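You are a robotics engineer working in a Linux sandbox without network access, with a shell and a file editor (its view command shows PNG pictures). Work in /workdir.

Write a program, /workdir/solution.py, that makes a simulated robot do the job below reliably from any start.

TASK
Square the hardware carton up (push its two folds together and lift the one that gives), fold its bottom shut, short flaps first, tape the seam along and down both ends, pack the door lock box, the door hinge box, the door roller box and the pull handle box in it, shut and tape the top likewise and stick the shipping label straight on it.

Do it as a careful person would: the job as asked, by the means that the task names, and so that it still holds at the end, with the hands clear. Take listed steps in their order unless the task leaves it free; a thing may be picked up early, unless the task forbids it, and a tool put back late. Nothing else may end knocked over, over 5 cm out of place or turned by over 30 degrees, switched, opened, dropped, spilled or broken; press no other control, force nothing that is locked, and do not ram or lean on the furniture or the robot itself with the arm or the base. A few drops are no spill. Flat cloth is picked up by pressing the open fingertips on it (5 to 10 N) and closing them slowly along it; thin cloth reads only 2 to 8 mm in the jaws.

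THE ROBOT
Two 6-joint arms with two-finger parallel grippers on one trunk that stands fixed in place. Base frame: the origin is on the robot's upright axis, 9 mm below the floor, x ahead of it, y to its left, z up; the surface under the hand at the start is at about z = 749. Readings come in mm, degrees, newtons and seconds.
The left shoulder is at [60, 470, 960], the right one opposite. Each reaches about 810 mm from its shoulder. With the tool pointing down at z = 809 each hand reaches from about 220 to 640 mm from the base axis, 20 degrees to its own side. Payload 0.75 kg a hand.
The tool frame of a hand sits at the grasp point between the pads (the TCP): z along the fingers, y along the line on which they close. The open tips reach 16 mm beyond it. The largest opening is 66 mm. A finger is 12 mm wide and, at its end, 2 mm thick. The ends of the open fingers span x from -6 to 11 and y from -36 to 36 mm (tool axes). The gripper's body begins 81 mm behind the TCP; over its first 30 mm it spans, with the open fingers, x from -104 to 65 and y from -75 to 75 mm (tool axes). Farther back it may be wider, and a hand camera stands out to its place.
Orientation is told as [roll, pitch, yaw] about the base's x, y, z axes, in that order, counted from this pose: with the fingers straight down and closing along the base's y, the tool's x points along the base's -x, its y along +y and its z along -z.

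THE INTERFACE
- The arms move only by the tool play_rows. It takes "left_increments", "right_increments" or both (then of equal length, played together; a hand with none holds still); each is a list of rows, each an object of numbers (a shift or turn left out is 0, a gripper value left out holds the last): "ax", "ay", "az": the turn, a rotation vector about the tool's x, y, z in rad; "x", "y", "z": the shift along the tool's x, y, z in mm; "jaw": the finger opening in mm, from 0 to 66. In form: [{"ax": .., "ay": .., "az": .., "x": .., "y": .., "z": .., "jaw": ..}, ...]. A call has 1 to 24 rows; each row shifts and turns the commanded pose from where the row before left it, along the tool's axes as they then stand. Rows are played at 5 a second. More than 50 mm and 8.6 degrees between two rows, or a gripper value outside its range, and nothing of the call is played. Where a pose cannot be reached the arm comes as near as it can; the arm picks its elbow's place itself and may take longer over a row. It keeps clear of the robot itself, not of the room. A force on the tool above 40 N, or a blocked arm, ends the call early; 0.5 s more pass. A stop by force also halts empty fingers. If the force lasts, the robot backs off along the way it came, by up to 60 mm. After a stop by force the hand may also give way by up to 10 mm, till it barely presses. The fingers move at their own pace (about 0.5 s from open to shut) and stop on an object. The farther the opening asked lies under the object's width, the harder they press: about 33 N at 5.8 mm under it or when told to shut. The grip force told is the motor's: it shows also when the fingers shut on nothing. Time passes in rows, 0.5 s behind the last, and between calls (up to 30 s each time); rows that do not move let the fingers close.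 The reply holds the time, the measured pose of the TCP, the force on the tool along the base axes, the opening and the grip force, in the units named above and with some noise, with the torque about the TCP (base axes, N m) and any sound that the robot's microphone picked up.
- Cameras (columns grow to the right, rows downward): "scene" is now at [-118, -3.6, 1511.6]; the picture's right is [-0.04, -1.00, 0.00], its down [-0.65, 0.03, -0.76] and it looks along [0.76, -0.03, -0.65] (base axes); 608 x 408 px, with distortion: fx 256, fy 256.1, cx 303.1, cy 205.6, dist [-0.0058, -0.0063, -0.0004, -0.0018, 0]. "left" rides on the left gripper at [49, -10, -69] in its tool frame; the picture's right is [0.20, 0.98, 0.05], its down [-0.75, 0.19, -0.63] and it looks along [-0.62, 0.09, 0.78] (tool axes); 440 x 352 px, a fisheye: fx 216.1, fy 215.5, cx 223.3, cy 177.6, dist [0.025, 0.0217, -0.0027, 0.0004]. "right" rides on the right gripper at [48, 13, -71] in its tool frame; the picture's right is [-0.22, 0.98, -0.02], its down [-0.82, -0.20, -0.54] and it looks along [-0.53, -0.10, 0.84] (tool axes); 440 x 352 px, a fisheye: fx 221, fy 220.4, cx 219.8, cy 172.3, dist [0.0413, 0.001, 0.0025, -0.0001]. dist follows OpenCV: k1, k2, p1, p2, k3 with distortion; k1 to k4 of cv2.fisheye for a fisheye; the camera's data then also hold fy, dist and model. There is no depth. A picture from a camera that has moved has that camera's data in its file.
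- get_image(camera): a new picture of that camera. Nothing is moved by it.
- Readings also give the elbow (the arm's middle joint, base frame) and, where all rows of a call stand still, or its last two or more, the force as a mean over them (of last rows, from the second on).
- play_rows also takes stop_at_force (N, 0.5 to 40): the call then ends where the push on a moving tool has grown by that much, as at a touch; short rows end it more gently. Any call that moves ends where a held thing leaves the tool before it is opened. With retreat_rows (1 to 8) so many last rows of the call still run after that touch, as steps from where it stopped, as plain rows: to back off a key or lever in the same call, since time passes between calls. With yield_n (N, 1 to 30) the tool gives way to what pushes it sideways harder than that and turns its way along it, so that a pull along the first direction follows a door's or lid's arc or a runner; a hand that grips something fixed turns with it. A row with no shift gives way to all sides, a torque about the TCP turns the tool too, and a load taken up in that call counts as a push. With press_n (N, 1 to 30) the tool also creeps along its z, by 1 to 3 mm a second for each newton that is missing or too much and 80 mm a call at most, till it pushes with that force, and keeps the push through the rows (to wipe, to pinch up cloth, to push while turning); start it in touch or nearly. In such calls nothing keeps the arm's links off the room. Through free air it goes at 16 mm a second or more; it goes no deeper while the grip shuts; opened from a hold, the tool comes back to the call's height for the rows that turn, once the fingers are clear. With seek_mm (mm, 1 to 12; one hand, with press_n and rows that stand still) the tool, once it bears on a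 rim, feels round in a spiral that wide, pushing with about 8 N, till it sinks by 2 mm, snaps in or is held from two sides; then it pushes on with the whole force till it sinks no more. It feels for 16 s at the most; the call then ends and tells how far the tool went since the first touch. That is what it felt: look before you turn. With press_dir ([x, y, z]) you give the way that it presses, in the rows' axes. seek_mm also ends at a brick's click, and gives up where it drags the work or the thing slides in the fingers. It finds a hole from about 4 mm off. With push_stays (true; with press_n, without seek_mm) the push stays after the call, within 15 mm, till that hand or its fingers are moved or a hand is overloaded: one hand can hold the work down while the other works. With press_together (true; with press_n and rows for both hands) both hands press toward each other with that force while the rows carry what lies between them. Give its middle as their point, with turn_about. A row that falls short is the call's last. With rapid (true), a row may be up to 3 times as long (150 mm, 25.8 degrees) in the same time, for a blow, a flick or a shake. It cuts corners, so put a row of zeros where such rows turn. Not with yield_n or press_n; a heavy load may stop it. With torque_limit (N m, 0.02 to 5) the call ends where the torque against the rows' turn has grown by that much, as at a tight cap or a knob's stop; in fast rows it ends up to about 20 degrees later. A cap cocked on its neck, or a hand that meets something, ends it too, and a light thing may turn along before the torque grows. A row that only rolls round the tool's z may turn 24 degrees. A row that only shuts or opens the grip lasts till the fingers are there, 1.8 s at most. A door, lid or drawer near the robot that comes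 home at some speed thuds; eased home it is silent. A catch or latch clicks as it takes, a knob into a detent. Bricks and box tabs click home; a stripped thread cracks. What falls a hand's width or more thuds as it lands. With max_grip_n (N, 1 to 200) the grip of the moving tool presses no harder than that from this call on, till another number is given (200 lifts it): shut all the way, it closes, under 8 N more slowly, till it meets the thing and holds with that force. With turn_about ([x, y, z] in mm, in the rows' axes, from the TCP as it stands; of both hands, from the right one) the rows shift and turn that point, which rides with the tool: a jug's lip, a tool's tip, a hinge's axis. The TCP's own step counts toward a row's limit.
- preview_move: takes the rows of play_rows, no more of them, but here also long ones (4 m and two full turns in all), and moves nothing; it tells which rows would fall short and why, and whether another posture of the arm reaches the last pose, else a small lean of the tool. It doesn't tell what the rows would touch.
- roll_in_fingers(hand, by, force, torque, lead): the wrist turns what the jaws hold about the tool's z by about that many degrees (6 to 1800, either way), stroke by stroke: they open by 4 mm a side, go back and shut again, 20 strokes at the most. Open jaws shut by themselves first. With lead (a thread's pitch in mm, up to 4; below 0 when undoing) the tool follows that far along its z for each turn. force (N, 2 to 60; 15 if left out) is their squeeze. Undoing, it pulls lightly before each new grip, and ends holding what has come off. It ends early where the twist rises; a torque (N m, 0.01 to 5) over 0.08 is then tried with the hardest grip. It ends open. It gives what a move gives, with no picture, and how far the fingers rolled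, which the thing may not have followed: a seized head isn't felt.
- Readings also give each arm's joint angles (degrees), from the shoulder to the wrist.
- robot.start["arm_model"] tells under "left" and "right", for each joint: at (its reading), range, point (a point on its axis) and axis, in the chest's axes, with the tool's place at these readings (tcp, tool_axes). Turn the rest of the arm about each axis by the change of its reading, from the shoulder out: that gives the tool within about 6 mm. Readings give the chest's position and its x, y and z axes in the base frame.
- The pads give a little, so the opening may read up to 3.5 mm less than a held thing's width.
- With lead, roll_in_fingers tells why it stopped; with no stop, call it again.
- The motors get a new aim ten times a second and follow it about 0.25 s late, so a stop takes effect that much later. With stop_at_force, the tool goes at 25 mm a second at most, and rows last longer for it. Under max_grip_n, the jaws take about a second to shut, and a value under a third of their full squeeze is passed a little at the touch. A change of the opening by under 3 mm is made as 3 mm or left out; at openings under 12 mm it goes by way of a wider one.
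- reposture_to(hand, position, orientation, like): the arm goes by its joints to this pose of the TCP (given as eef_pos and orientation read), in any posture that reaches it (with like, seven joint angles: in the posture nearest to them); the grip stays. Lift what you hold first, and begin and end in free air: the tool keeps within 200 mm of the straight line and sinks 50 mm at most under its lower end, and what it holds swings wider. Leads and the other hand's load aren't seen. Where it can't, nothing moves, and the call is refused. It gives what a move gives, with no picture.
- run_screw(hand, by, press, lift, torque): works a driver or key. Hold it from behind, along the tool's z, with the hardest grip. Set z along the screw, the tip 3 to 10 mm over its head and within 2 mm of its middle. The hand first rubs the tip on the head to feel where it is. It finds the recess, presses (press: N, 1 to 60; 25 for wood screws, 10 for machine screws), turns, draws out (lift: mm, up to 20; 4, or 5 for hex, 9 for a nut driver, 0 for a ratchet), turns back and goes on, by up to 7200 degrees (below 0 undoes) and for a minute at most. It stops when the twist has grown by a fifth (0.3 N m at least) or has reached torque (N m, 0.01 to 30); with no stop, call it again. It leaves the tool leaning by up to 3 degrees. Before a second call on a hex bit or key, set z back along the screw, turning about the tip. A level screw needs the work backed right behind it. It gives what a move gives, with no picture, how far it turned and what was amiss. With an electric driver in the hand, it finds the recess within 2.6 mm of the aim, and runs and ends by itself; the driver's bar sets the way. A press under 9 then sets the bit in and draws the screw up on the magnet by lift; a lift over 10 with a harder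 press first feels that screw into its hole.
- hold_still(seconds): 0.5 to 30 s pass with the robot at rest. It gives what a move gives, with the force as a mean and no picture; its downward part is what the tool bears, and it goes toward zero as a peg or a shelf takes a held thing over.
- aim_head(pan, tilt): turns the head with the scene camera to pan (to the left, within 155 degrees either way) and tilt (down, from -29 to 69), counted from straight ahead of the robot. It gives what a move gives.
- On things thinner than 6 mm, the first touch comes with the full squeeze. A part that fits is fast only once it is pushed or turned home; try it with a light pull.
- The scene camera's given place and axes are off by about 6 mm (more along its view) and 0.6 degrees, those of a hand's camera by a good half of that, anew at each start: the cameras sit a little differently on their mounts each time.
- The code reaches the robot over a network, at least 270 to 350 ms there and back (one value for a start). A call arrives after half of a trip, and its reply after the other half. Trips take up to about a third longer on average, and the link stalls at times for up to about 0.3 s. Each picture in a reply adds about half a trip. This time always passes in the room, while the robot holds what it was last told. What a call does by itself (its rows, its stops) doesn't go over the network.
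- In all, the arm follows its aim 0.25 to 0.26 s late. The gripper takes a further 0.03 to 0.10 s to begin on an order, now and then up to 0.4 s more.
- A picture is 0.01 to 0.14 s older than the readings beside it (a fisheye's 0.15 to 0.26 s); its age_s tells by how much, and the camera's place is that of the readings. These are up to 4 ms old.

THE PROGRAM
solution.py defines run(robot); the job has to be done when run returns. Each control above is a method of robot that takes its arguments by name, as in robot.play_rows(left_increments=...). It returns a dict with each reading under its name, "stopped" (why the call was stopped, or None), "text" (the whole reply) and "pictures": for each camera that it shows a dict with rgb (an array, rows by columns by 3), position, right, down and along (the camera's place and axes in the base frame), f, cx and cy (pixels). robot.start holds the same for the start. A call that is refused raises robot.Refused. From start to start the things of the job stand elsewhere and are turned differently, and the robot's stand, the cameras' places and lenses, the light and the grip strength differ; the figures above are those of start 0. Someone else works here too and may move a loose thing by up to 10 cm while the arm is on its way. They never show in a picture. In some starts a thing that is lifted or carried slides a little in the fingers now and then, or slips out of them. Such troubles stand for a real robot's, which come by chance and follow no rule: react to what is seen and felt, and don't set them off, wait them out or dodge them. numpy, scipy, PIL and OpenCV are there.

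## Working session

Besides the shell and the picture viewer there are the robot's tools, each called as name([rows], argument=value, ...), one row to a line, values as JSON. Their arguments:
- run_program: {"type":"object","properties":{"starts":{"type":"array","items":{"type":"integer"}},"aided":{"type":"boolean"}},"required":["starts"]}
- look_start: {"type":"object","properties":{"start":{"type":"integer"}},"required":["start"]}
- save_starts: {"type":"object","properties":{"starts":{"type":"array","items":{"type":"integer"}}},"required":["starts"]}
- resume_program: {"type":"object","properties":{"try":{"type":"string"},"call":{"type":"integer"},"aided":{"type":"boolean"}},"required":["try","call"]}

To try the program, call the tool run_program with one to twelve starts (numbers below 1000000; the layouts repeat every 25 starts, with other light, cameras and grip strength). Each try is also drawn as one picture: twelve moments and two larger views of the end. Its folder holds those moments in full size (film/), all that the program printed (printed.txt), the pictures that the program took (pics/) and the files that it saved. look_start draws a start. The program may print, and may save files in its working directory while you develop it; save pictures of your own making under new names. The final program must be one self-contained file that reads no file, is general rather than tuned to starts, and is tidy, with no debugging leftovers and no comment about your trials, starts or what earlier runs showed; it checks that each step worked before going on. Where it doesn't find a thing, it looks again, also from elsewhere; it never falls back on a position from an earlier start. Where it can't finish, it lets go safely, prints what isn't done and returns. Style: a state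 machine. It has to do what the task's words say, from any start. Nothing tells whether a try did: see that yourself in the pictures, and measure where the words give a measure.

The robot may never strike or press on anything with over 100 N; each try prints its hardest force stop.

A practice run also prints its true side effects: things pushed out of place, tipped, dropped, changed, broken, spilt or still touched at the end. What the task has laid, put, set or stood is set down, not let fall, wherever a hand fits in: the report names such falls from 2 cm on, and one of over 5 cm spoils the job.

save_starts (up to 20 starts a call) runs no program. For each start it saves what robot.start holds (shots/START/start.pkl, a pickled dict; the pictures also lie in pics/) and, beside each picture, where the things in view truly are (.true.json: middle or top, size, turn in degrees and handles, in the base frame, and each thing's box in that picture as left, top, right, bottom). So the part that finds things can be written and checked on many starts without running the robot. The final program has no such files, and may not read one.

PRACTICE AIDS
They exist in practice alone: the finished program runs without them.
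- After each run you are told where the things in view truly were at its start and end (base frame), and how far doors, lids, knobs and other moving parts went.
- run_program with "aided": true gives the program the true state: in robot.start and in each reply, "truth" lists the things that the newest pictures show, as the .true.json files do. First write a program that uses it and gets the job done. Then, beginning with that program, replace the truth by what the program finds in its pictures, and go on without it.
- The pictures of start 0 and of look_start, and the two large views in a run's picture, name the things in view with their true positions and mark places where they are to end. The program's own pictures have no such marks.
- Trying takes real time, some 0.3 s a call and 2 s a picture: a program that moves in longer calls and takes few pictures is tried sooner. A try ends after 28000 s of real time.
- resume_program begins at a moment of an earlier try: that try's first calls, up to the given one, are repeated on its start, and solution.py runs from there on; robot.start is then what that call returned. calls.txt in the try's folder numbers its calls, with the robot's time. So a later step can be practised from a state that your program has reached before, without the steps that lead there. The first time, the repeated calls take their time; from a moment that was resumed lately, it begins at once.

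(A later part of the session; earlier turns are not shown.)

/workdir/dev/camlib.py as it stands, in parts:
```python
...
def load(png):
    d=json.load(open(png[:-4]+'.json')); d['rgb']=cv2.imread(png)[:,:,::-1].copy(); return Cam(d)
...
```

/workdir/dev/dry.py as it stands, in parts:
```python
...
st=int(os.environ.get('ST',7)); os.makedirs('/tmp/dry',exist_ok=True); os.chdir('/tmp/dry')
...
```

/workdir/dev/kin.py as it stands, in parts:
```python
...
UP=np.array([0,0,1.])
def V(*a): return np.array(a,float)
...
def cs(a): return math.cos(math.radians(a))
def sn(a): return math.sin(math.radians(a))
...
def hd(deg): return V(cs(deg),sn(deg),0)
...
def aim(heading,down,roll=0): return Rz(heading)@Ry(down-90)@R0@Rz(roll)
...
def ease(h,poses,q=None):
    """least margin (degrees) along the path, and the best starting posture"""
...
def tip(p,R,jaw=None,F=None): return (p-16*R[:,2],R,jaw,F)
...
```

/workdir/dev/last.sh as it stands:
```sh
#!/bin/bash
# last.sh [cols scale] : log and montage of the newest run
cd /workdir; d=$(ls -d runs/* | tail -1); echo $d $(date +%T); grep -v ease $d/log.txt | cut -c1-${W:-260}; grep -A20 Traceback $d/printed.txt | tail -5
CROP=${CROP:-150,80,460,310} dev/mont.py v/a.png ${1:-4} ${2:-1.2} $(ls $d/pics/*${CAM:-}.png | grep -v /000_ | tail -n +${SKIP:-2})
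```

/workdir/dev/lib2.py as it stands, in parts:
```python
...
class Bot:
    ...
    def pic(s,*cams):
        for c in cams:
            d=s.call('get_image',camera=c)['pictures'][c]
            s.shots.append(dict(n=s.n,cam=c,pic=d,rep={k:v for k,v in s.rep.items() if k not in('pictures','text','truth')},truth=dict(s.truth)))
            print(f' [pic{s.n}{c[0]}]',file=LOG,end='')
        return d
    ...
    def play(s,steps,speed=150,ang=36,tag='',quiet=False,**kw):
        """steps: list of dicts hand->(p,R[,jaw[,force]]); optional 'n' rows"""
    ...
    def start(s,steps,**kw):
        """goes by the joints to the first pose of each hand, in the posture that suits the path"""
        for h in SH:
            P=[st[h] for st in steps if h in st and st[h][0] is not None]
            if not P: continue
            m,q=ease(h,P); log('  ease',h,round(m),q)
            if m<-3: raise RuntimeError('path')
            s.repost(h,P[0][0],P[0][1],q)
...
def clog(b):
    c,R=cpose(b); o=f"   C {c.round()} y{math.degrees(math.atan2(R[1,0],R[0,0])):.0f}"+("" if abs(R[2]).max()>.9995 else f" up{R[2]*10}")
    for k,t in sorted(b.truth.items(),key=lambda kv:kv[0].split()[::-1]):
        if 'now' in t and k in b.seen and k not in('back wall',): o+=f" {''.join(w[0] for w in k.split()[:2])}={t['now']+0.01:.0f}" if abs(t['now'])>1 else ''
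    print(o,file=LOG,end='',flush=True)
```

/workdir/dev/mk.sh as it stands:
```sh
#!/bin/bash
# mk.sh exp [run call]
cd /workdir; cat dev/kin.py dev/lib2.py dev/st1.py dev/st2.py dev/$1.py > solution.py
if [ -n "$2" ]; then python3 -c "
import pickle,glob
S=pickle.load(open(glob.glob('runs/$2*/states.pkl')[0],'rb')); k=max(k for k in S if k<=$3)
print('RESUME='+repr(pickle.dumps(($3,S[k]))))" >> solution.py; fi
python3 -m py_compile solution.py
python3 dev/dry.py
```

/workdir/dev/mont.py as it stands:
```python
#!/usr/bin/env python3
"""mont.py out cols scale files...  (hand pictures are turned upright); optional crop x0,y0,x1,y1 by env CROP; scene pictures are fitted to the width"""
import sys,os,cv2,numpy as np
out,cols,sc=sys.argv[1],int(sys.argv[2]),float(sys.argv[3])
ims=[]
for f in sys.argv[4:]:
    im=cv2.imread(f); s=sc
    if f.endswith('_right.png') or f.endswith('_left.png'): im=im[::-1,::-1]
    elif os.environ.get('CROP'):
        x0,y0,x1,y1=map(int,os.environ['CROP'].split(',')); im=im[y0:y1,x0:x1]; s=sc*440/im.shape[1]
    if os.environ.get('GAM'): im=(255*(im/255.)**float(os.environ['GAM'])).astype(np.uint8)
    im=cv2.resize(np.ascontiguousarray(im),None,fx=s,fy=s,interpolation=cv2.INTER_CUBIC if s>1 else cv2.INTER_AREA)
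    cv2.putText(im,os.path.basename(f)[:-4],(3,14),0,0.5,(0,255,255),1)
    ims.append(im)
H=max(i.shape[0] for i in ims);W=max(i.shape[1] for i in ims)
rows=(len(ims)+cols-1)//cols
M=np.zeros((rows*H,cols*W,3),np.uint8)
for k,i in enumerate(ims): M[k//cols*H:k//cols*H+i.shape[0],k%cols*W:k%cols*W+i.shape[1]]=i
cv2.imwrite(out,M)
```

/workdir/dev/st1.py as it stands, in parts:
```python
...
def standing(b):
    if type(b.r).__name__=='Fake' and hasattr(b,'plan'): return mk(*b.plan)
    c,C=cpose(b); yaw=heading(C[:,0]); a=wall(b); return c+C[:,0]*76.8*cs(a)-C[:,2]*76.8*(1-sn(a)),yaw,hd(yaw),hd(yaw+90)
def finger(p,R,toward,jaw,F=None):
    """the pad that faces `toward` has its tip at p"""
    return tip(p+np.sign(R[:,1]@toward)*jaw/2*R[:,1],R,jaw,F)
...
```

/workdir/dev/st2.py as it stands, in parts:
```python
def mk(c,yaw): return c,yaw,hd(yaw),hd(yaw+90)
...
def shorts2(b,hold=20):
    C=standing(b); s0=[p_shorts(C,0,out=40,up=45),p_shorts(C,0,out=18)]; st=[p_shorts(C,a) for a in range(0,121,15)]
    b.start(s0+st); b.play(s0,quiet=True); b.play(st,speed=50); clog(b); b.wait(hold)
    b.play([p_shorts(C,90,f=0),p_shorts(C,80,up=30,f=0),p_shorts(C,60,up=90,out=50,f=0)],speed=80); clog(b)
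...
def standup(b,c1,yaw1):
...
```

resume_program(try="042_start7", call=19, aided=true)

```text
start 7: the program ran to its end; ended at 187 s after 10 calls; force stops 0; side effects: none; picture: runs/043_start7/film.png
truly, at the start (base frame, mm): hardware carton middle [399.0, 17.0, 751.0], turned -87.0 degrees; door lock box middle [693.0, 240.0, 769.0], turned 177.0 degrees; hardware carton inside top [354.0, 15.0, 828.0], turned -87.0 degrees; door hinge box middle [576.0, 241.0, 765.0], turned 81.0 degrees; door roller box middle [345.0, 280.0, 770.0], turned -104.0 degrees; pull handle box middle [482.0, 303.0, 764.0], turned 116.0 degrees; shipping label middle [639.0, -331.0, 825.0], turned -88.0 degrees; hardware carton back bottom flap middle [317.0, -136.0, 760.0], turned to 0.0 degrees (shut 90.0, open 0.0); hardware carton front bottom flap middle [310.0, 13.0, 751.0], turned to 0.0 degrees (shut 90.0, open 0.0); hardware carton left bottom flap middle [312.0, 44.0, 758.0], turned to 0.0 degrees (shut 90.0, open 0.0); hardware carton left wall middle [397.0, 48.0, 758.0], turned to 2.0 degrees (shut 90.0, open 0.0); hardware carton back wall middle [406.0, -132.0, 760.0], turned to 178.0 degrees (shut 90.0, open 0.0); hardware carton left top flap middle [482.0, 52.0, 758.0], turned to 0.0 degrees (shut 90.0, open 0.0); hardware carton back top flap middle [494.0, -128.0, 760.0], turned to 0.0 degrees (shut 90.0, open 0.0); hardware carton front top flap middle [487.0, 22.0, 751.0], turned to 0.0 degrees (shut 90.0, open 0.0)
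truly, at the end (base frame, mm): hardware carton middle [330.0, 58.0, 876.0], turned -87.0 degrees; door lock box middle [693.0, 240.0, 769.0], turned 177.0 degrees; hardware carton inside top [407.0, 62.0, 921.0], turned -87.0 degrees; door hinge box middle [576.0, 241.0, 765.0], turned 81.0 degrees; door roller box middle [345.0, 280.0, 770.0], turned -104.0 degrees; pull handle box middle [482.0, 303.0, 764.0], turned 116.0 degrees; shipping label middle [639.0, -331.0, 825.0], turned -88.0 degrees; hardware carton left bottom flap middle [402.0, 129.0, 926.0], turned to 84.8 degrees (shut 90.0, open 0.0); hardware carton right bottom flap middle [412.0, -8.0, 927.0], turned to 83.0 degrees (shut 90.0, open 0.0); hardware carton front bottom flap middle [330.0, 58.0, 965.0], turned to 0.0 degrees (shut 90.0, open 0.0); hardware carton back bottom flap middle [484.0, 63.0, 965.0], turned to 0.6 degrees (shut 90.0, open 0.0); hardware carton left wall middle [401.0, 167.0, 876.0], turned to 88.4 degrees (shut 90.0, open 0.0); hardware carton right wall middle [414.0, -46.0, 876.0], turned to 88.4 degrees (shut 90.0, open 0.0); hardware carton back wall middle [484.0, 63.0, 876.0], turned to 91.6 degrees (shut 90.0, open 0.0); hardware carton left top flap middle [401.0, 167.0, 791.0], turned to -0.0 degrees (shut 90.0, open 0.0); hardware carton right top flap middle [413.0, -46.0, 791.0], turned to 0.0 degrees (shut 90.0, open 0.0)
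truly, parts that move: hardware carton back bottom flap turns from 90 (shut) to 0 (open) degrees: 0 at the start, -0.1 to 0.6 on the way, 0.6 at the end; hardware carton front bottom flap turns from 90 (shut) to 0 (open) degrees: 0 at the start, 0 to 0 on the way, 0 at the end; hardware carton left bottom flap turns from 90 (shut) to 0 (open) degrees: 0 at the start, 0 to 140.2 on the way, 84.8 at the end; hardware carton left wall turns from 90 (shut) to 0 (open) degrees: 2 at the start, 2 to 89.4 on the way, 88.4 at the end; hardware carton back wall turns from 90 (shut) to 0 (open) degrees: 178 at the start, 90.6 to 178 on the way, 91.6 at the end; hardware carton left top flap turns from 90 (shut) to 0 (open) degrees: 0 at the start, 0 to 0 on the way, -0 at the end; hardware carton back top flap turns from 90 (shut) to 0 (open) degrees: 0 at the start, 0 to 0.1 on the way, 0.1 at the end; hardware carton front top flap turns from 90 (shut) to 0 (open) degrees: 0 at the start, 0 to 1.5 on the way, 1.5 at the end
```

```bash
cd /workdir && dev/last.sh 4 0.8
```

```text
runs/043_start7 23:52:06

 #20  |l 402,144,907 e1,9,-7 P2,5,-12 g0.0 |r 407,-22,906 e1,-10,-7 P3,-4,-14 g0.0   C [404.  61. 876.] y-88 lb=140 rb=137 lw=89 rw=89   C [404.  61. 876.] y-88 lb=140 rb=137 lw=89 rw=89   C [404.  61. 876.] y-88 lb=140 rb=137 lw=89 rw=89   C [404.  61. 876.] 
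 #24  |l 401,130,976 e0,-1,-2 P1,0,0 g0.0 |r 406,-8,976 e-1,1,-2 P0,0,1 g0.0   C [407.  63. 876.] y-87 lb=85 rb=83 lw=88 rw=88
 #25  |l 400,175,1058 e0,-1,-2 P1,-1,0 g30.1 |r 409,-53,1057 e1,0,-3 P0,0,2 g30.1   C [407.  63. 876.] y-87 lb=85 rb=83 lw=88 rw=88 [pic26l]   C [407.  63. 876.] y-87 lb=85 rb=83 lw=88 rw=88 [pic27r]   C [407.  63. 876.] y-87 lb=85 rb=83 lw=88 rw=88 [pic29r]  
```

```bash
cd /workdir && cat >> dev/st2.py <<'EOF'
def p_strut(cart,up,F=0):
    c,yaw,X,Y=cart; return finger(c-X*50+Y*5+UP*(49+up),aim(yaw+180,66,-90),X,66,-UP*F)
def p_near(cart,a,up=0,F=0,over=22,x=-78):
    c,yaw,X,Y=cart; p=np.interp(a,[0,50,90],[12,26,30]); R=aim(yaw+75,p,-90); e=c+X*x-Y*(77-76*sn(a))+UP*(51.5+76*cs(a)+up)
    return tip(e+over*(hd(yaw+75)*cs(p-23)-UP*sn(p-23))+UP*2,R,0,-UP*F)
def p_far(cart,a,r=52,out=0,up=0,f=1,x=50):
    c,yaw,X,Y=cart; n=-Y*cs(a)-UP*sn(a); p=c+X*x+Y*(77+out-r*sn(a))+UP*(50.5+r*cs(a)+up-7)-n*3
    return tip(p,aim(yaw+165,50,-90),0,n*f*np.interp(a,[0,15,90],[0,5,9]))
def p_hold(cart,y=15,x=25,F=20,pitch=30,up=0):
    c,yaw,X,Y=cart; return tip(c+X*x+Y*y+UP*(53+up),aim(yaw+82,pitch,-90),0,-UP*F)
def longs2(b):
    C=standing(b); c,yaw,X,Y=C; L,R='left','right'
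    s0=[{L:p_near(C,0,up=25,over=-40),R:p_strut(C,70)},{R:p_strut(C,25)},{R:p_strut(C,-12,5),'speed':40}]; st=[{L:p_near(C,0,up=12)}]+[{L:p_near(C,a,F=7)} for a in (3,15,30,45,55)]
    en=[{R:p_strut(C,70)},{L:p_near(C,70,F=8,over=10)},{L:p_near(C,90,F=12,over=0)},{L:p_hold(C,-18,-30,15)}]
    b.start(s0+st+en); b.play(s0); clog(b); b.pic('scene',R)
    b.play(st[:3],speed=40); clog(b); b.play(st[3:],speed=40); clog(b); b.pic('scene',L)
    b.play(en,speed=50); clog(b); C=standing(b)
    s0=[{R:p_far(C,0,out=30,up=50)},{R:p_far(C,0,out=30)}]; st=[{R:p_far(C,a)} for a in range(0,91,15)]
    b.start(s0+st); b.play(s0,quiet=True); b.play(st[:4],speed=40); clog(b); b.play(st[4:],speed=40); clog(b); b.pic('scene')
    b.play([{L:p_hold(C,-18,-30,8,up=4)},{L:p_hold(C,15,-20,8,up=4)},{L:p_hold(C,15,-20)}],speed=30); clog(b)
    b.play([{R:p_far(C,90,up=20,f=0)},{R:p_far(C,90,up=100,x=200,f=0),'speed':150},{L:p_hold(C,15,20)}],speed=40); clog(b); b.pic('scene',L,R)
EOF
cat > dev/e6.py <<'EOF'
def main(b):
    b.plan=(V(404,61,876.5),-88); longs2(b)
EOF
dev/mk.sh e6 042 21
```

```text
Traceback (most recent call last):
  File "/workdir/dev/dry.py", line 29, in <module>
    try: G['run'](Fake())
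  File "/workdir/solution.py", line 196, in run
    try: main(b)
  File "/workdir/solution.py", line 397, in main
    b.plan=(V(404,61,876.5),-88); longs2(b)
  File "/workdir/solution.py", line 389, in longs2
    b.start(s0+st+en); b.play(s0); clog(b); b.pic('scene',R)
  File "/workdir/solution.py", line 178, in start
    if m<-3: raise RuntimeError('path')
RuntimeError: path

   ease left 34 [ 85.8  -2.  132.2  88.3 -69.2  38.7]
   ease right -999 None
```

```bash
cd /workdir && cat > dev/t2.py <<'EOF'
import os; os.chdir('/tmp')
for f in ('kin','lib2','st1','st2'): exec(open(f'/workdir/dev/{f}.py').read())
for x in (350,380,410,440):
  for y in (-20,10,40,70):
    o=f'{x},{y}: '
    for yaw in (-90,-100):
      c,yaw,X,Y=mk(V(x,y,876.5),yaw)
      for dh in (0,-15,-30):
        o+=' |'+' '.join('%3d'%max(-9,ease('right',[finger(c-X*50+Y*5+UP*(49+up)+X*max(0,up-25),aim(yaw+180+dh,p,-90),X,66) for up in (60,-10)])[0]) for p in (58,66,72))
    print(o)
EOF
python3 dev/t2.py
```

```text
350,-20:  | 28  35  31 | 29  39  34 | 25  39  35 | 32  37  32 | 26  39  34 | 27  39  34
350,10:  | 33  30  24 | 31  33  27 | 28  34  28 | 34  31  26 | 29  33  27 | 30  33  27
350,40:  | 30  23  16 | 34  26  20 | 32  27  21 | 32  25  18 | 32  27  20 | 33  26  19
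350,70:  | 23  14   4 | 27  18  10 | 28  19  11 | 25  16   7 | 27  19   9 | 26  17   8
380,-20:  | 27  31  26 | 32  35  29 | 27  36  31 | 35  33  27 | 28  35  30 | 28  35  30
380,10:  | 31  25  19 | 34  29  23 | 30  30  24 | 33  27  20 | 31  29  23 | 31  29  23
380,40:  | 25  17   9 | 30  22  14 | 31  23  16 | 27  19  11 | 30  22  14 | 30  22  14
380,70:  | 17   6  -9 | 22  13   1 | 24  14   3 | 20  10  -5 | 23  13   1 | 22  12   0
410,-20:  | 26  26  20 | 35  30  24 | 29  32  26 | 34  28  22 | 31  31  25 | 30  31  25
410,10:  | 26  19  12 | 31  24  17 | 32  26  19 | 29  21  14 | 32  24  17 | 32  25  18
410,40:  | 19   9  -2 | 25  16   6 | 27  18   9 | 22  13   2 | 26  17   7 | 26  17   7
410,70:  |  9  -9  -9 | 17   4  -9 | 19   8  -9 | 14   0  -9 | 18   5  -9 | 18   5  -9
440,-20:  | 26  19  13 | 32  25  18 | 32  28  21 | 29  22  15 | 33  26  19 | 32  27  20
440,10:  | 19  11   1 | 26  18   9 | 29  21  12 | 23  14   5 | 27  19  10 | 28  20  11
440,40:  | 11  -3  -9 | 19   8  -9 | 22  12  -1 | 15   3  -9 | 20   9  -9 | 21  10  -6
440,70:  | -3  -9  -9 | 10  -9  -9 | 13  -4  -9 |  4  -9  -9 | 11  -9  -9 | 12  -9  -9
```

```bash
cd /workdir && sed -i 's/finger(c-X\*50+Y\*5+UP\*(49+up),aim(yaw+180,66,-90)/finger(c-X*50+Y*15+UP*(49+up)+X*max(0,up-25),aim(yaw+170,63,-90)/' dev/st2.py && dev/mk.sh e6 042 21
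```

```text
   ease left 34 [ 85.8  -2.  132.2  88.3 -69.2  38.7]
   ease right 5 [  50.3   38.7   48.3   14.7   70.2 -123.9]
   ease right 3 [  39.5   45.6   32.8   24.7   69.7 -129.5]
```

resume_program(try="042_start7", call=21, aided=true)

```text
start 7: the program ran to its end; ended at 133 s after 20 calls; force stops 0; side effects: hp carton front bottom is still touched; picture: runs/044_start7/film.png
truly, at the start (base frame, mm): hardware carton middle [399.0, 17.0, 751.0], turned -87.0 degrees; door lock box middle [693.0, 240.0, 769.0], turned 177.0 degrees; hardware carton inside top [354.0, 15.0, 828.0], turned -87.0 degrees; door hinge box middle [576.0, 241.0, 765.0], turned 81.0 degrees; door roller box middle [345.0, 280.0, 770.0], turned -104.0 degrees; pull handle box middle [482.0, 303.0, 764.0], turned 116.0 degrees; shipping label middle [639.0, -331.0, 825.0], turned -88.0 degrees; hardware carton back bottom flap middle [317.0, -136.0, 760.0], turned to 0.0 degrees (shut 90.0, open 0.0); hardware carton front bottom flap middle [310.0, 13.0, 751.0], turned to 0.0 degrees (shut 90.0, open 0.0); hardware carton left bottom flap middle [312.0, 44.0, 758.0], turned to 0.0 degrees (shut 90.0, open 0.0); hardware carton left wall middle [397.0, 48.0, 758.0], turned to 2.0 degrees (shut 90.0, open 0.0); hardware carton back wall middle [406.0, -132.0, 760.0], turned to 178.0 degrees (shut 90.0, open 0.0); hardware carton left top flap middle [482.0, 52.0, 758.0], turned to 0.0 degrees (shut 90.0, open 0.0); hardware carton back top flap middle [494.0, -128.0, 760.0], turned to 0.0 degrees (shut 90.0, open 0.0); hardware carton front top flap middle [487.0, 22.0, 751.0], turned to 0.0 degrees (shut 90.0, open 0.0)
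truly, at the end (base frame, mm): hardware carton middle [298.0, -50.0, 876.0], turned -94.0 degrees; door lock box middle [693.0, 240.0, 769.0], turned 177.0 degrees; hardware carton inside top [375.0, -55.0, 921.0], turned -94.0 degrees; door hinge box middle [576.0, 241.0, 765.0], turned 81.0 degrees; door roller box middle [345.0, 280.0, 770.0], turned -104.0 degrees; pull handle box middle [482.0, 303.0, 764.0], turned 116.0 degrees; shipping label middle [639.0, -331.0, 825.0], turned -88.0 degrees; hardware carton left bottom flap middle [381.0, 17.0, 923.0], turned to 90.0 degrees (shut 90.0, open 0.0); hardware carton front bottom flap middle [336.0, -53.0, 926.0], turned to 90.3 degrees (shut 90.0, open 0.0); hardware carton back bottom flap middle [426.0, -51.0, 955.0], turned to 42.3 degrees (shut 90.0, open 0.0); hardware carton left wall middle [381.0, 55.0, 876.0], turned to 92.4 degrees (shut 90.0, open 0.0); hardware carton back wall middle [452.0, -53.0, 876.0], turned to 87.6 degrees (shut 90.0, open 0.0); hardware carton right bottom flap middle [369.0, -120.0, 923.0], turned to 90.0 degrees (shut 90.0, open 0.0); hardware carton right wall middle [368.0, -158.0, 876.0], turned to 92.4 degrees (shut 90.0, open 0.0); hardware carton back top flap middle [447.0, -53.0, 787.0], turned to 6.0 degrees (shut 90.0, open 0.0); hardware carton front top flap middle [298.0, -50.0, 787.0], turned to 0.0 degrees (shut 90.0, open 0.0)
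truly, parts that move: hardware carton back bottom flap turns from 90 (shut) to 0 (open) degrees: 0 at the start, -13.4 to 77.6 on the way, 42.3 at the end; hardware carton front bottom flap turns from 90 (shut) to 0 (open) degrees: 0 at the start, 0 to 90.3 on the way, 90.3 at the end; hardware carton left bottom flap turns from 90 (shut) to 0 (open) degrees: 0 at the start, 0 to 134.1 on the way, 90 at the end; hardware carton left wall turns from 90 (shut) to 0 (open) degrees: 2 at the start, 2 to 92.5 on the way, 92.4 at the end; hardware carton back wall turns from 90 (shut) to 0 (open) degrees: 178 at the start, 87.5 to 178 on the way, 87.6 at the end; hardware carton left top flap turns from 90 (shut) to 0 (open) degrees: 0 at the start, 0 to 0 on the way, -0 at the end; hardware carton back top flap turns from 90 (shut) to 0 (open) degrees: 0 at the start, -1.9 to 10 on the way, 6 at the end; hardware carton front top flap turns from 90 (shut) to 0 (open) degrees: 0 at the start, -0.1 to 9.9 on the way, 0 at the end
```

```bash
cd /workdir && SKIP=2 dev/last.sh 4 0.8
```

```text
runs/044_start7 23:55:02

 #24  |l 272,149,1025 e1,1,-1 P0,0,1 g0.0 |r 411,73,910 e-1,-1,-2 P1,1,-6 g65.9   C [403.  61. 876.] y-88 lb=98 rb=108 bt=2 lw=89 rw=89 [pic25s] [pic26r]
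 #27  |l 348,132,1007 e-3,-3,-3 P-1,2,-7 g0.0   C [403.  61. 876.] y-88 fb=12 lb=102 rb=111 bt=1 lw=89 rw=89
 #28  |l 389,128,984 e-5,-8,5 P-1,3,-9 g0.0   C [397.  56. 876.] y-92 bb=-3 fb=47 lb=104 rb=113 bt=1 lw=93 rw=93 [pic29s] [pic30l]
 #31  |l 377,96,931 e6,5,-6 P-6,4,-9 g0.0 |r 412,29,990 e-1,0,-5 P-1,-1,2 g65.9   C [368.  19. 876.] y-90 bb=-1 fb=90 lb=90 rb=90 lw=88
 #34  |r 391,-37,969 e-16,8,-1 P1,3,-8 g0.0   C [352.   9. 876.] y-95 bb=44 fb=90 lb=90 rb=90 bt=-2 ft=10 lw=92
 #35  |r 389,-40,947 e-1,5,12 P5,6,-20 g0.0   C [352.   9. 875.] y-95 bb=70 fb=90 lb=90 rb=90 bt=-2 ft=10 lw=92 [pic36s]
 #37  |l 373,48,931 e4,11,-6 P1,-3,-13 g0.0   C [372. -13. 875.] y-91 bb=78 fb=90 lb=90 rb=90 bt=10 ft=2 lw=93
 #38  |l 378,6,931 e9,8,-6 P-4,3,-17 g0.0 |r 388,-194,1034 e-1,0,0 P0,0,-1 g0.0   C [375. -55. 876.] y-93 bb=42 fb=90 lb=90 rb=90 bt=6 lw=92 [pic39s] [pic40l] [pic41r]
```

View /workdir/v/a.png

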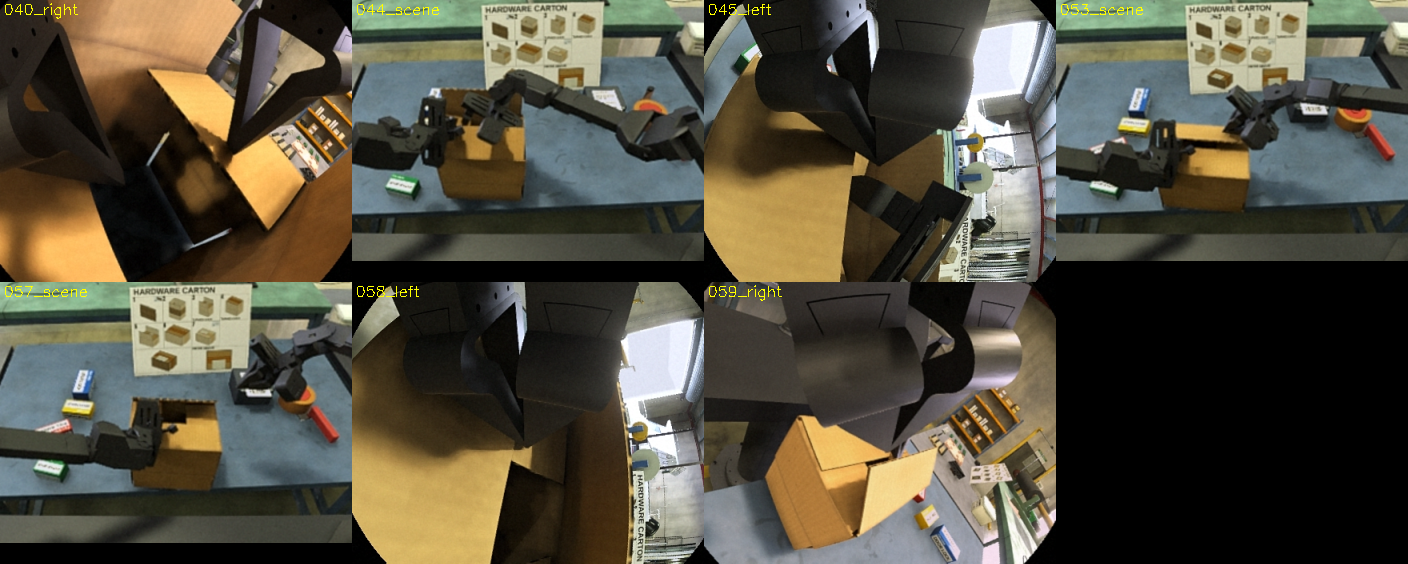

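```bash
cd /workdir && cat >> dev/st2.py <<'EOF'
def p_edge(cart,s,a,up=0,F=0,over=20,x=-78,dh=75):
    c,yaw,X,Y=cart; p=np.interp(a,[0,50,90],[12,24,28] if s<0 else [36,30,27]); R=aim(yaw+dh,p,-90); e=c+X*x+s*Y*(77-76*sn(a))+UP*(51.5+76*cs(a)+up)
    return tip(e+over*(hd(yaw+dh)*cs(p-23)-UP*sn(p-23))+UP*2,R,0,-UP*F)
def longs2(b,skip=False):
    C=standing(b); c,yaw,X,Y=C; L,R='left','right'; N=lambda a,**k:{L:p_edge(C,-1,a,**k)}
    s0=[{**N(0,up=25,over=-40),R:p_strut(C,70)},{R:p_strut(C,25)},{R:p_strut(C,-12,5),'speed':40}]; st=[N(0,up=12)]+[N(a,F=7) for a in (3,15,30,45,55)]
    en=[{R:p_strut(C,110),'speed':120},N(70,F=8),N(88,F=10),N(70),N(50),N(50,up=50)]
    b.start(s0+st+en); b.play(s0); clog(b)
    b.play(st,speed=50); clog(b); b.play(en,speed=60); clog(b); b.pic('scene')
    C=standing(b); Fa=lambda a,**k:{L:p_edge(C,1,a,x=20,dh=85,**k)}
    s0=[Fa(0,up=25),Fa(0,up=10)]; st=[Fa(a,F=7) for a in (3,15,30,45,55)]+[Fa(70,F=14),Fa(90,F=22)]
    b.play(s0); b.play(st[:5],speed=50); clog(b); b.play(st[5:],speed=40); clog(b); b.pic('scene',L,R)
EOF
dev/mk.sh e6 042 21
```

```text
   ease left 34 [ 85.8  -2.  132.2  88.3 -69.2  38.7]
   ease right 5 [  50.3   38.7   48.3   14.7   70.2 -123.9]
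```

resume_program(try="042_start7", call=21, aided=true)

```text
start 7: the program ran to its end; ended at 120 s after 12 calls; force stops 1, the hardest at 40 N; side effects: hp carton back bottom is still touched; hp carton front bottom is still touched; picture: runs/045_start7/film.png
truly, at the start (base frame, mm): hardware carton middle [399.0, 17.0, 751.0], turned -87.0 degrees; door lock box middle [693.0, 240.0, 769.0], turned 177.0 degrees; hardware carton inside top [354.0, 15.0, 828.0], turned -87.0 degrees; door hinge box middle [576.0, 241.0, 765.0], turned 81.0 degrees; door roller box middle [345.0, 280.0, 770.0], turned -104.0 degrees; pull handle box middle [482.0, 303.0, 764.0], turned 116.0 degrees; shipping label middle [639.0, -331.0, 825.0], turned -88.0 degrees; hardware carton back bottom flap middle [317.0, -136.0, 760.0], turned to 0.0 degrees (shut 90.0, open 0.0); hardware carton front bottom flap middle [310.0, 13.0, 751.0], turned to 0.0 degrees (shut 90.0, open 0.0); hardware carton left bottom flap middle [312.0, 44.0, 758.0], turned to 0.0 degrees (shut 90.0, open 0.0); hardware carton left wall middle [397.0, 48.0, 758.0], turned to 2.0 degrees (shut 90.0, open 0.0); hardware carton back wall middle [406.0, -132.0, 760.0], turned to 178.0 degrees (shut 90.0, open 0.0); hardware carton left top flap middle [482.0, 52.0, 758.0], turned to 0.0 degrees (shut 90.0, open 0.0); hardware carton back top flap middle [494.0, -128.0, 760.0], turned to 0.0 degrees (shut 90.0, open 0.0); hardware carton front top flap middle [487.0, 22.0, 751.0], turned to 0.0 degrees (shut 90.0, open 0.0)
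truly, at the end (base frame, mm): hardware carton middle [259.0, 71.0, 872.0], turned -95.0 degrees; door lock box middle [693.0, 240.0, 769.0], turned 177.0 degrees; hardware carton inside top [334.0, 64.0, 918.0], turned -95.0 degrees; door hinge box middle [576.0, 241.0, 765.0], turned 81.0 degrees; door roller box middle [345.0, 280.0, 770.0], turned -104.0 degrees; pull handle box middle [482.0, 303.0, 764.0], turned 116.0 degrees; shipping label middle [639.0, -331.0, 825.0], turned -88.0 degrees; hardware carton back bottom flap middle [414.0, 51.0, 963.0], turned to -7.4 degrees (shut 90.0, open 0.0); hardware carton right bottom flap middle [330.0, -8.0, 924.0], turned to 84.5 degrees (shut 90.0, open 0.0); hardware carton back wall middle [411.0, 51.0, 875.0], turned to 92.6 degrees (shut 90.0, open 0.0); hardware carton front bottom flap middle [285.0, 68.0, 949.0], turned to 47.8 degrees (shut 90.0, open 0.0); hardware carton left bottom flap middle [338.0, 130.0, 921.0], turned to 88.7 degrees (shut 90.0, open 0.0); hardware carton right wall middle [326.0, -45.0, 873.0], turned to 87.4 degrees (shut 90.0, open 0.0); hardware carton left wall middle [344.0, 167.0, 873.0], turned to 87.4 degrees (shut 90.0, open 0.0); hardware carton back top flap middle [420.0, 51.0, 787.0], turned to -11.1 degrees (shut 90.0, open 0.0); hardware carton right top flap middle [327.0, -45.0, 788.0], turned to 0.5 degrees (shut 90.0, open 0.0)
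truly, parts that move: hardware carton back bottom flap turns from 90 (shut) to 0 (open) degrees: 0 at the start, -7.4 to 0.6 on the way, -7.4 at the end; hardware carton front bottom flap turns from 90 (shut) to 0 (open) degrees: 0 at the start, 0 to 50.1 on the way, 47.8 at the end; hardware carton left bottom flap turns from 90 (shut) to 0 (open) degrees: 0 at the start, 0 to 134.1 on the way, 88.7 at the end; hardware carton left wall turns from 90 (shut) to 0 (open) degrees: 2 at the start, 2 to 92.5 on the way, 87.4 at the end; hardware carton back wall turns from 90 (shut) to 0 (open) degrees: 178 at the start, 87.5 to 178 on the way, 92.6 at the end; hardware carton left top flap turns from 90 (shut) to 0 (open) degrees: 0 at the start, -0.6 to 0 on the way, -0.6 at the end; hardware carton back top flap turns from 90 (shut) to 0 (open) degrees: 0 at the start, -11.1 to 2.1 on the way, -11.1 at the end; hardware carton front top flap turns from 90 (shut) to 0 (open) degrees: 0 at the start, 0 to 0.3 on the way, 0.3 at the end
```

```bash
cd /workdir && SKIP=1 dev/last.sh 5 0.64
```

```text
runs/045_start7 23:57:02

 #24  |l 272,149,1026 e1,1,0 P0,0,1 g0.0 |r 412,73,910 e0,-1,-2 P1,3,-7 g65.9   C [403.  61. 876.] y-88 lb=98 rb=108 bt=1 lw=89 rw=89
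 #25  |l 388,130,983 e-4,-7,4 P-3,5,-9 g0.0   C [398.  55. 876.] y-93 bb=-4 fb=48 lb=102 rb=112 bt=2 lw=93 rw=93
 #26  |l 388,137,1034 e0,0,-1 P-2,1,1 g0.0 |r 414,-11,1032 e-1,0,-3 P1,1,0 g65.9   C [392.  61. 876.] y-96 bb=-1 fb=42 lb=89 rb=83 lw=87 rw=87 [pic27s]
 #28  |l 473,32,1024 e1,3,3 P0,-1,-3 g0.0
 #29  |l 426,42,1005 e16,7,26 P-4,2,-16 g0.0   C [345.  64. 875.] y-95 bb=-2 fb=50 lb=89 rb=85 bt=-10 lw=87 rw=87
 #30  |l 424,42,1006 e28,5,70 P-1,-4,-17 g0.0 STOP row 5 (left hand): the force on the tool passed its limit at 40 N (the readings are from after the stop); the commanded   C [335.  64. 873.] y-95 bb=-7 fb=48 lb=89 rb=85 bt=-11 lw=87 rw=87 [pic31s] [pic32l] [p
```

View /workdir/v/a.png

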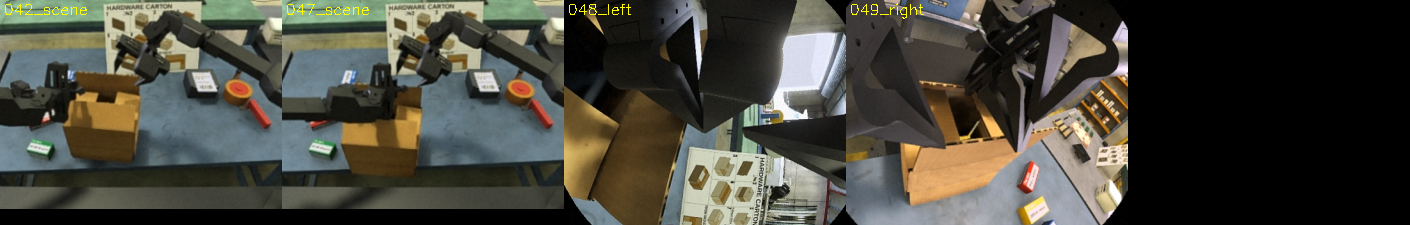

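```bash
cd /workdir && cat > dev/e6.py <<'EOF'
def main(b):
    C=mk(V(404,61,876.5),-88); L,R='left','right'; N=lambda a,**k:{L:p_edge(C,-1,a,**k)}
    for s in [{R:p_strut(C,110),'speed':120},N(62,F=8),N(70,F=8),N(80,F=10),N(88,F=10)]:
        b.play([s],speed=50); clog(b); b.pic(R)
    b.pic(L)
EOF
dev/mk.sh e6 045 25
```

```text
(no output)
```

resume_program(try="045_start7", call=25, aided=true)

```text
start 7: the program ran to its end; ended at 117 s after 11 calls; force stops 0; side effects: hp carton is still touched; hp carton front bottom is still touched; picture: runs/046_start7/film.png
truly, at the start (base frame, mm): hardware carton middle [399.0, 17.0, 751.0], turned -87.0 degrees; door lock box middle [693.0, 240.0, 769.0], turned 177.0 degrees; hardware carton inside top [354.0, 15.0, 828.0], turned -87.0 degrees; door hinge box middle [576.0, 241.0, 765.0], turned 81.0 degrees; door roller box middle [345.0, 280.0, 770.0], turned -104.0 degrees; pull handle box middle [482.0, 303.0, 764.0], turned 116.0 degrees; shipping label middle [639.0, -331.0, 825.0], turned -88.0 degrees; hardware carton back bottom flap middle [317.0, -136.0, 760.0], turned to 0.0 degrees (shut 90.0, open 0.0); hardware carton front bottom flap middle [310.0, 13.0, 751.0], turned to 0.0 degrees (shut 90.0, open 0.0); hardware carton left bottom flap middle [312.0, 44.0, 758.0], turned to 0.0 degrees (shut 90.0, open 0.0); hardware carton left wall middle [397.0, 48.0, 758.0], turned to 2.0 degrees (shut 90.0, open 0.0); hardware carton back wall middle [406.0, -132.0, 760.0], turned to 178.0 degrees (shut 90.0, open 0.0); hardware carton left top flap middle [482.0, 52.0, 758.0], turned to 0.0 degrees (shut 90.0, open 0.0); hardware carton back top flap middle [494.0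, -128.0, 760.0], turned to 0.0 degrees (shut 90.0, open 0.0); hardware carton front top flap middle [487.0, 22.0, 751.0], turned to 0.0 degrees (shut 90.0, open 0.0)
truly, at the end (base frame, mm): hardware carton middle [312.0, 60.0, 879.0], turned -94.0 degrees; door lock box middle [693.0, 240.0, 769.0], turned 177.0 degrees; hardware carton inside top [389.0, 56.0, 923.0], turned -94.0 degrees; door hinge box middle [576.0, 241.0, 765.0], turned 81.0 degrees; door roller box middle [345.0, 280.0, 770.0], turned -104.0 degrees; pull handle box middle [482.0, 303.0, 764.0], turned 116.0 degrees; shipping label middle [639.0, -331.0, 825.0], turned -88.0 degrees; hardware carton left bottom flap middle [392.0, 121.0, 924.0], turned to 89.7 degrees (shut 90.0, open 0.0); hardware carton left wall middle [397.0, 158.0, 876.0], turned to 87.4 degrees (shut 90.0, open 0.0); hardware carton front bottom flap middle [350.0, 59.0, 930.0], turned to 90.0 degrees (shut 90.0, open 0.0); hardware carton back bottom flap middle [466.0, 45.0, 968.0], turned to -1.3 degrees (shut 90.0, open 0.0); hardware carton right bottom flap middle [385.0, -16.0, 928.0], turned to 89.7 degrees (shut 90.0, open 0.0); hardware carton back wall middle [465.0, 42.0, 879.0], turned to 92.6 degrees (shut 90.0, open 0.0); hardware carton left top flap middle [396.0, 155.0, 791.0], turned to -0.0 degrees (shut 90.0, open 0.0); hardware carton right wall middle [381.0, -55.0, 882.0], turned to 87.4 degrees (shut 90.0, open 0.0); hardware carton back top flap middle [463.0, 40.0, 790.0], turned to 2.0 degrees (shut 90.0, open 0.0)
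truly, parts that move: hardware carton back bottom flap turns from 90 (shut) to 0 (open) degrees: 0 at the start, -3.9 to 0.6 on the way, -1.3 at the end; hardware carton front bottom flap turns from 90 (shut) to 0 (open) degrees: 0 at the start, 0 to 90 on the way, 90 at the end; hardware carton left bottom flap turns from 90 (shut) to 0 (open) degrees: 0 at the start, 0 to 134.1 on the way, 89.7 at the end; hardware carton left wall turns from 90 (shut) to 0 (open) degrees: 2 at the start, 2 to 92.5 on the way, 87.4 at the end; hardware carton back wall turns from 90 (shut) to 0 (open) degrees: 178 at the start, 87.5 to 178 on the way, 92.6 at the end; hardware carton left top flap turns from 90 (shut) to 0 (open) degrees: 0 at the start, 0 to 0 on the way, -0 at the end; hardware carton back top flap turns from 90 (shut) to 0 (open) degrees: 0 at the start, 0 to 2.1 on the way, 2 at the end; hardware carton front top flap turns from 90 (shut) to 0 (open) degrees: 0 at the start, 0 to 3.2 on the way, 3.2 at the end
```

```bash
cd /workdir && SKIP=1 dev/last.sh 3 1
```

```text
runs/046_start7 23:58:54

 #26  |r 415,-9,1030 e-1,0,-5 P0,0,2 g65.9   C [390.  52. 880.] y-95 up[  0.4 -10.   -0. ] bb=-1 fb=55 lb=89 rb=94 ft=1 lw=87 rw=87 [pic27r]
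 #28  |l 394,134,966 e-2,-3,-5 P-2,2,-4 g0.0   C [389.  55. 881.] y-95 up[  0.5 -10.   -0. ] bb=-1 fb=65 lb=89 rb=93 ft=3 lw=87 rw=87 [pic29r]
 #30  |l 398,134,955 e-3,-4,-7 P-2,3,-5 g0.0   C [388.  56. 881.] y-94 up[  0.5 -10.   -0. ] bb=-1 fb=74 lb=89 rb=92 ft=3 lw=87 rw=87 [pic31r]
 #32  |l 400,132,940 e-4,-5,-9 P-4,4,-5 g0.0   C [387.  56. 880.] y-94 up[  0.4 -10.    0. ] bb=-1 fb=86 lb=90 rb=92 lw=87 rw=87 [pic33r]
 #34  |l 401,131,934 e-5,-7,-4 P-3,4,-5 g0.0   C [389.  55. 879.] y-94 bb=-1 fb=90 lb=90 rb=90 bt=2 lw=87 rw=87 [pic35r] [pic36l]
```

View /workdir/v/a.png

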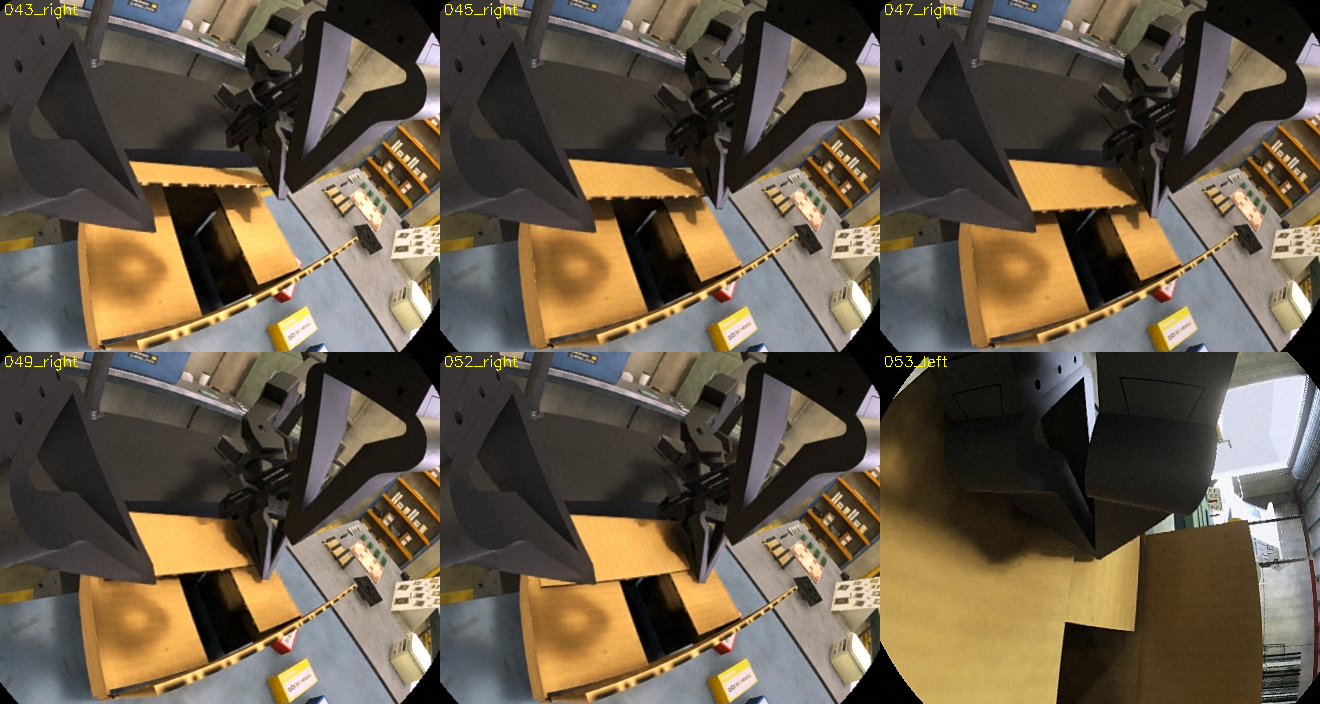

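save_starts(starts=[25,26,27,28,29,30,31,32,33,34,35,36,37,38,39,40,41,42,43,62])

```text
shots/25: start.pkl, pics/000_scene.true.json, pics/000_right.true.json, pics/000_left.true.json
shots/26: start.pkl, pics/000_scene.true.json, pics/000_right.true.json, pics/000_left.true.json
shots/27: start.pkl, pics/000_scene.true.json, pics/000_right.true.json, pics/000_left.true.json
shots/28: start.pkl, pics/000_scene.true.json, pics/000_right.true.json, pics/000_left.true.json
shots/29: start.pkl, pics/000_scene.true.json, pics/000_right.true.json, pics/000_left.true.json
shots/30: start.pkl, pics/000_scene.true.json, pics/000_right.true.json, pics/000_left.true.json
shots/31: start.pkl, pics/000_scene.true.json, pics/000_right.true.json, pics/000_left.true.json
shots/32: start.pkl, pics/000_scene.true.json, pics/000_right.true.json, pics/000_left.true.json
shots/33: start.pkl, pics/000_scene.true.json, pics/000_right.true.json, pics/000_left.true.json
shots/34: start.pkl, pics/000_scene.true.json, pics/000_right.true.json, pics/000_left.true.json
shots/35: start.pkl, pics/000_scene.true.json, pics/000_right.true.json, pics/000_left.true.json
shots/36: start.pkl, pics/000_scene.true.json, pics/000_right.true.json, pics/000_left.true.json
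shots/37: start.pkl, pics/000_scene.true.json, pics/000_right.true.json, pics/000_left.true.json
shots/38: start.pkl, pics/000_scene.true.json, pics/000_right.true.json, pics/000_left.true.json
shots/39: start.pkl, pics/000_scene.true.json, pics/000_right.true.json, pics/000_left.true.json
shots/40: start.pkl, pics/000_scene.true.json, pics/000_right.true.json, pics/000_left.true.json
shots/41: start.pkl, pics/000_scene.true.json, pics/000_right.true.json, pics/000_left.true.json
shots/42: start.pkl, pics/000_scene.true.json, pics/000_right.true.json, pics/000_left.true.json
shots/43: start.pkl, pics/000_scene.true.json, pics/000_right.true.json, pics/000_left.true.json
shots/62: start.pkl, pics/000_scene.true.json, pics/000_right.true.json, pics/000_left.true.json
```

```bash
cd /workdir && python3 - <<'EOF'
import glob,json
def T(s):
    T={}
    for f in glob.glob(f'shots/{s}/pics/*.true.json'):
        for t in json.load(open(f))['things']: T[t['name']]=t
    return T
for s in (0,25,3,28,9,34,12,37,62,15,40,18,43):
    t=T(s); o=f'{s:2d} '
    for k in ('hardware carton','door lock box','door hinge box','label feeder','red tape gun'):
        if k in t: o+=f"| {t[k]['centre']} {t[k]['yaw']:.0f} {t[k]['size'] if 'carton' in k or 'lock' in k else ''}".replace('.0','')
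    print(o)
EOF
```

```text
 0 | [376, 124, 751] -56 [210, 101, 4]| [589, 417, 767] 0 [112, 52, 36]| [386, 393, 764] -174 | [491, -199, 786] -78 
25 | [376, 124, 751] -56 [210, 101, 4]| [589, 417, 767] 0 [112, 52, 36]| [386, 393, 764] -174 | [491, -199, 786] -78 
 3 | [404, 428, 761] 166 [104, 48, 33]| [318, 133, 759] -104 | [626, -158, 782] -100 | [432, -348, 774] 50 
28 | [505, 159, 746] -84 [210, 101, 4]| [404, 428, 761] 166 [104, 48, 33]| [318, 133, 759] -104 | [626, -158, 782] -100 | [432, -348, 774] 50 
 9 | [482, 33, 735] -101 [210, 101, 4]| [600, 368, 752] -75 [118, 55, 38]| [379, 249, 749] -155 | [399, -284, 770] -106 
34 | [482, 33, 735] -101 [210, 101, 4]| [600, 368, 752] -75 [118, 55, 38]| [379, 249, 749] -155 | [399, -284, 770] -106 
12 | [512, 333, 752] 121 [106, 49, 34]| [468, 240, 750] -30 | [521, -277, 773] -68 | [452, -480, 764] -23 
37 | [512, 333, 752] 121 [106, 49, 34]| [468, 240, 750] -30 | [521, -277, 773] -68 
62 | [512, 333, 752] 121 [106, 49, 34]| [468, 240, 750] -30 | [521, -277, 773] -68 
15 | [409, -17, 742] -93 [210, 101, 4]| [533, 213, 758] -46 [112, 52, 36]| [650, -86, 755] -104 | [554, -476, 769] 82 
40 | [409, -17, 742] -93 [210, 101, 4]| [533, 214, 758] -46 [112, 52, 36]| [650, -85, 755] -104 | [554, -475, 769] 82 
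18 | [320, 0, 733] -92 [210, 101, 4]| [562, 281, 748] -80 [105, 49, 34]| [438, 234, 745] 158 | [613, -267, 769] -83 
43 | [320, 0, 733] -92 [210, 101, 4]| [562, 281, 748] -80 [105, 49, 34]| [438, 234, 745] 158 | [613, -267, 769] -83 
```

```bash
cd /workdir && cat >> dev/st2.py <<'EOF'
def p_strut(cart,up,F=0):
    c,yaw,X,Y=cart; return finger(c-X*48+Y*45+UP*(49+up)+X*max(0,up-25),aim(yaw+175,60,90),X,66,-UP*F)
def p_edge(cart,a,up=0,F=0,over=16,x=-8,dh=82,side=0):
    c,yaw,X,Y=cart; p=np.interp(a,[0,50,90],[12,22,25]); R=aim(yaw+dh,p,-90); e=c+X*x-Y*(77-76*sn(a))+UP*(51.5+76*cs(a)+up)
    return tip(e+over*(hd(yaw+dh)*cs(p-20)-UP*sn(p-20))+UP*2,R,0,Y*side-UP*F)
def p_far(cart,a,r=52,out=0,up=0,f=1,x=60):
    c,yaw,X,Y=cart; n=-Y*cs(a)-UP*sn(a); p=c+X*x+Y*(77+out-r*sn(a))+UP*(50.5+r*cs(a)+up-7)-n*6
    return tip(p,aim(yaw+165,45,90),0,n*f*np.interp(a,[0,15,90],[0,4,9])-UP*2*f*(a>0))
def longs2(b):
    C=standing(b); c,yaw,X,Y=C; L,R='left','right'; N=lambda a,**k:{L:p_edge(C,a,**k)}; Fa=lambda a,**k:{R:p_far(C,a,**k)}
    s0=[{**N(0,up=25,over=-40),R:p_strut(C,70)},{R:p_strut(C,25)},{R:p_strut(C,-10,5),'speed':40}]; st=[N(0,up=12)]+[N(a,F=7,side=1) for a in (3,15,30,45,52)]
    en=[{R:p_strut(C,110),'speed':120},N(65,F=6,side=2)]
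    b.start(s0+st+en); b.play(s0); clog(b)
    b.play(st,speed=50); clog(b); b.pic('scene'); b.play(en,speed=40); clog(b)
    s0=[Fa(0,out=25,up=55),Fa(0,out=25)]; st=[Fa(0)]+[{**Fa(a),**N(65,F=6,side=4)} for a in (15,30,45,50)]
    b.start(s0+st); b.play(s0,quiet=True); b.play(st,speed=40); clog(b); b.pic('scene')
    b.play([{**Fa(55),**N(45,F=3,side=2)},Fa(70),Fa(80),Fa(90)],speed=40); clog(b)
    b.play([N(60,F=5),N(75,F=7),N(90,F=12),{**N(90,F=22),**Fa(90,f=0),'n':3}],speed=40); clog(b)
    b.play([Fa(90,up=20,f=0),{**Fa(90,up=100,x=200,f=0),'speed':150}],speed=40); clog(b); b.pic('scene',L,R)
EOF
cat > dev/e6.py <<'EOF'
def main(b):
    standup(b,V(395,5,876.5),-93); shorts2(b,2); longs2(b)
EOF
sed -i 's/for a in range(0,121,15)\]/for a in range(0,106,15)]/' dev/st2.py
dev/mk.sh e6 023 11
```

```text
   ease left 19 [ 60.7  29.5 133.5  16.1 -73.7 -94.6]
   ease left 16 [  30.7    9.6   88.7 -143.6  -66.6   17.4]
   ease right 39 [34.   6.3 93.1 34.4 60.4 25.1]
   ease left 32 [ 88.2  18.  103.4  93.9 -73.   29.5]
   ease right 22 [43.3 29.  66.3 20.7 62.1 45.2]
   ease left 43 [ 70.6  27.1  93.8  97.1 -53.1  22.2]
   ease right 28 [34.  23.7 72.3 34.  51.1 38.1]
```

```bash
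cd /workdir && sed -i 's/        for h in SH:\n            P=/XX/' dev/lib2.py && python3 - <<'EOF'
s=open('dev/lib2.py').read()
s=s.replace("            if not P: continue","            if not P or h not in steps[0]: continue")
open('dev/lib2.py','w').write(s)
EOF
dev/mk.sh e6 023 11 | wc -l
```

```text
6
```

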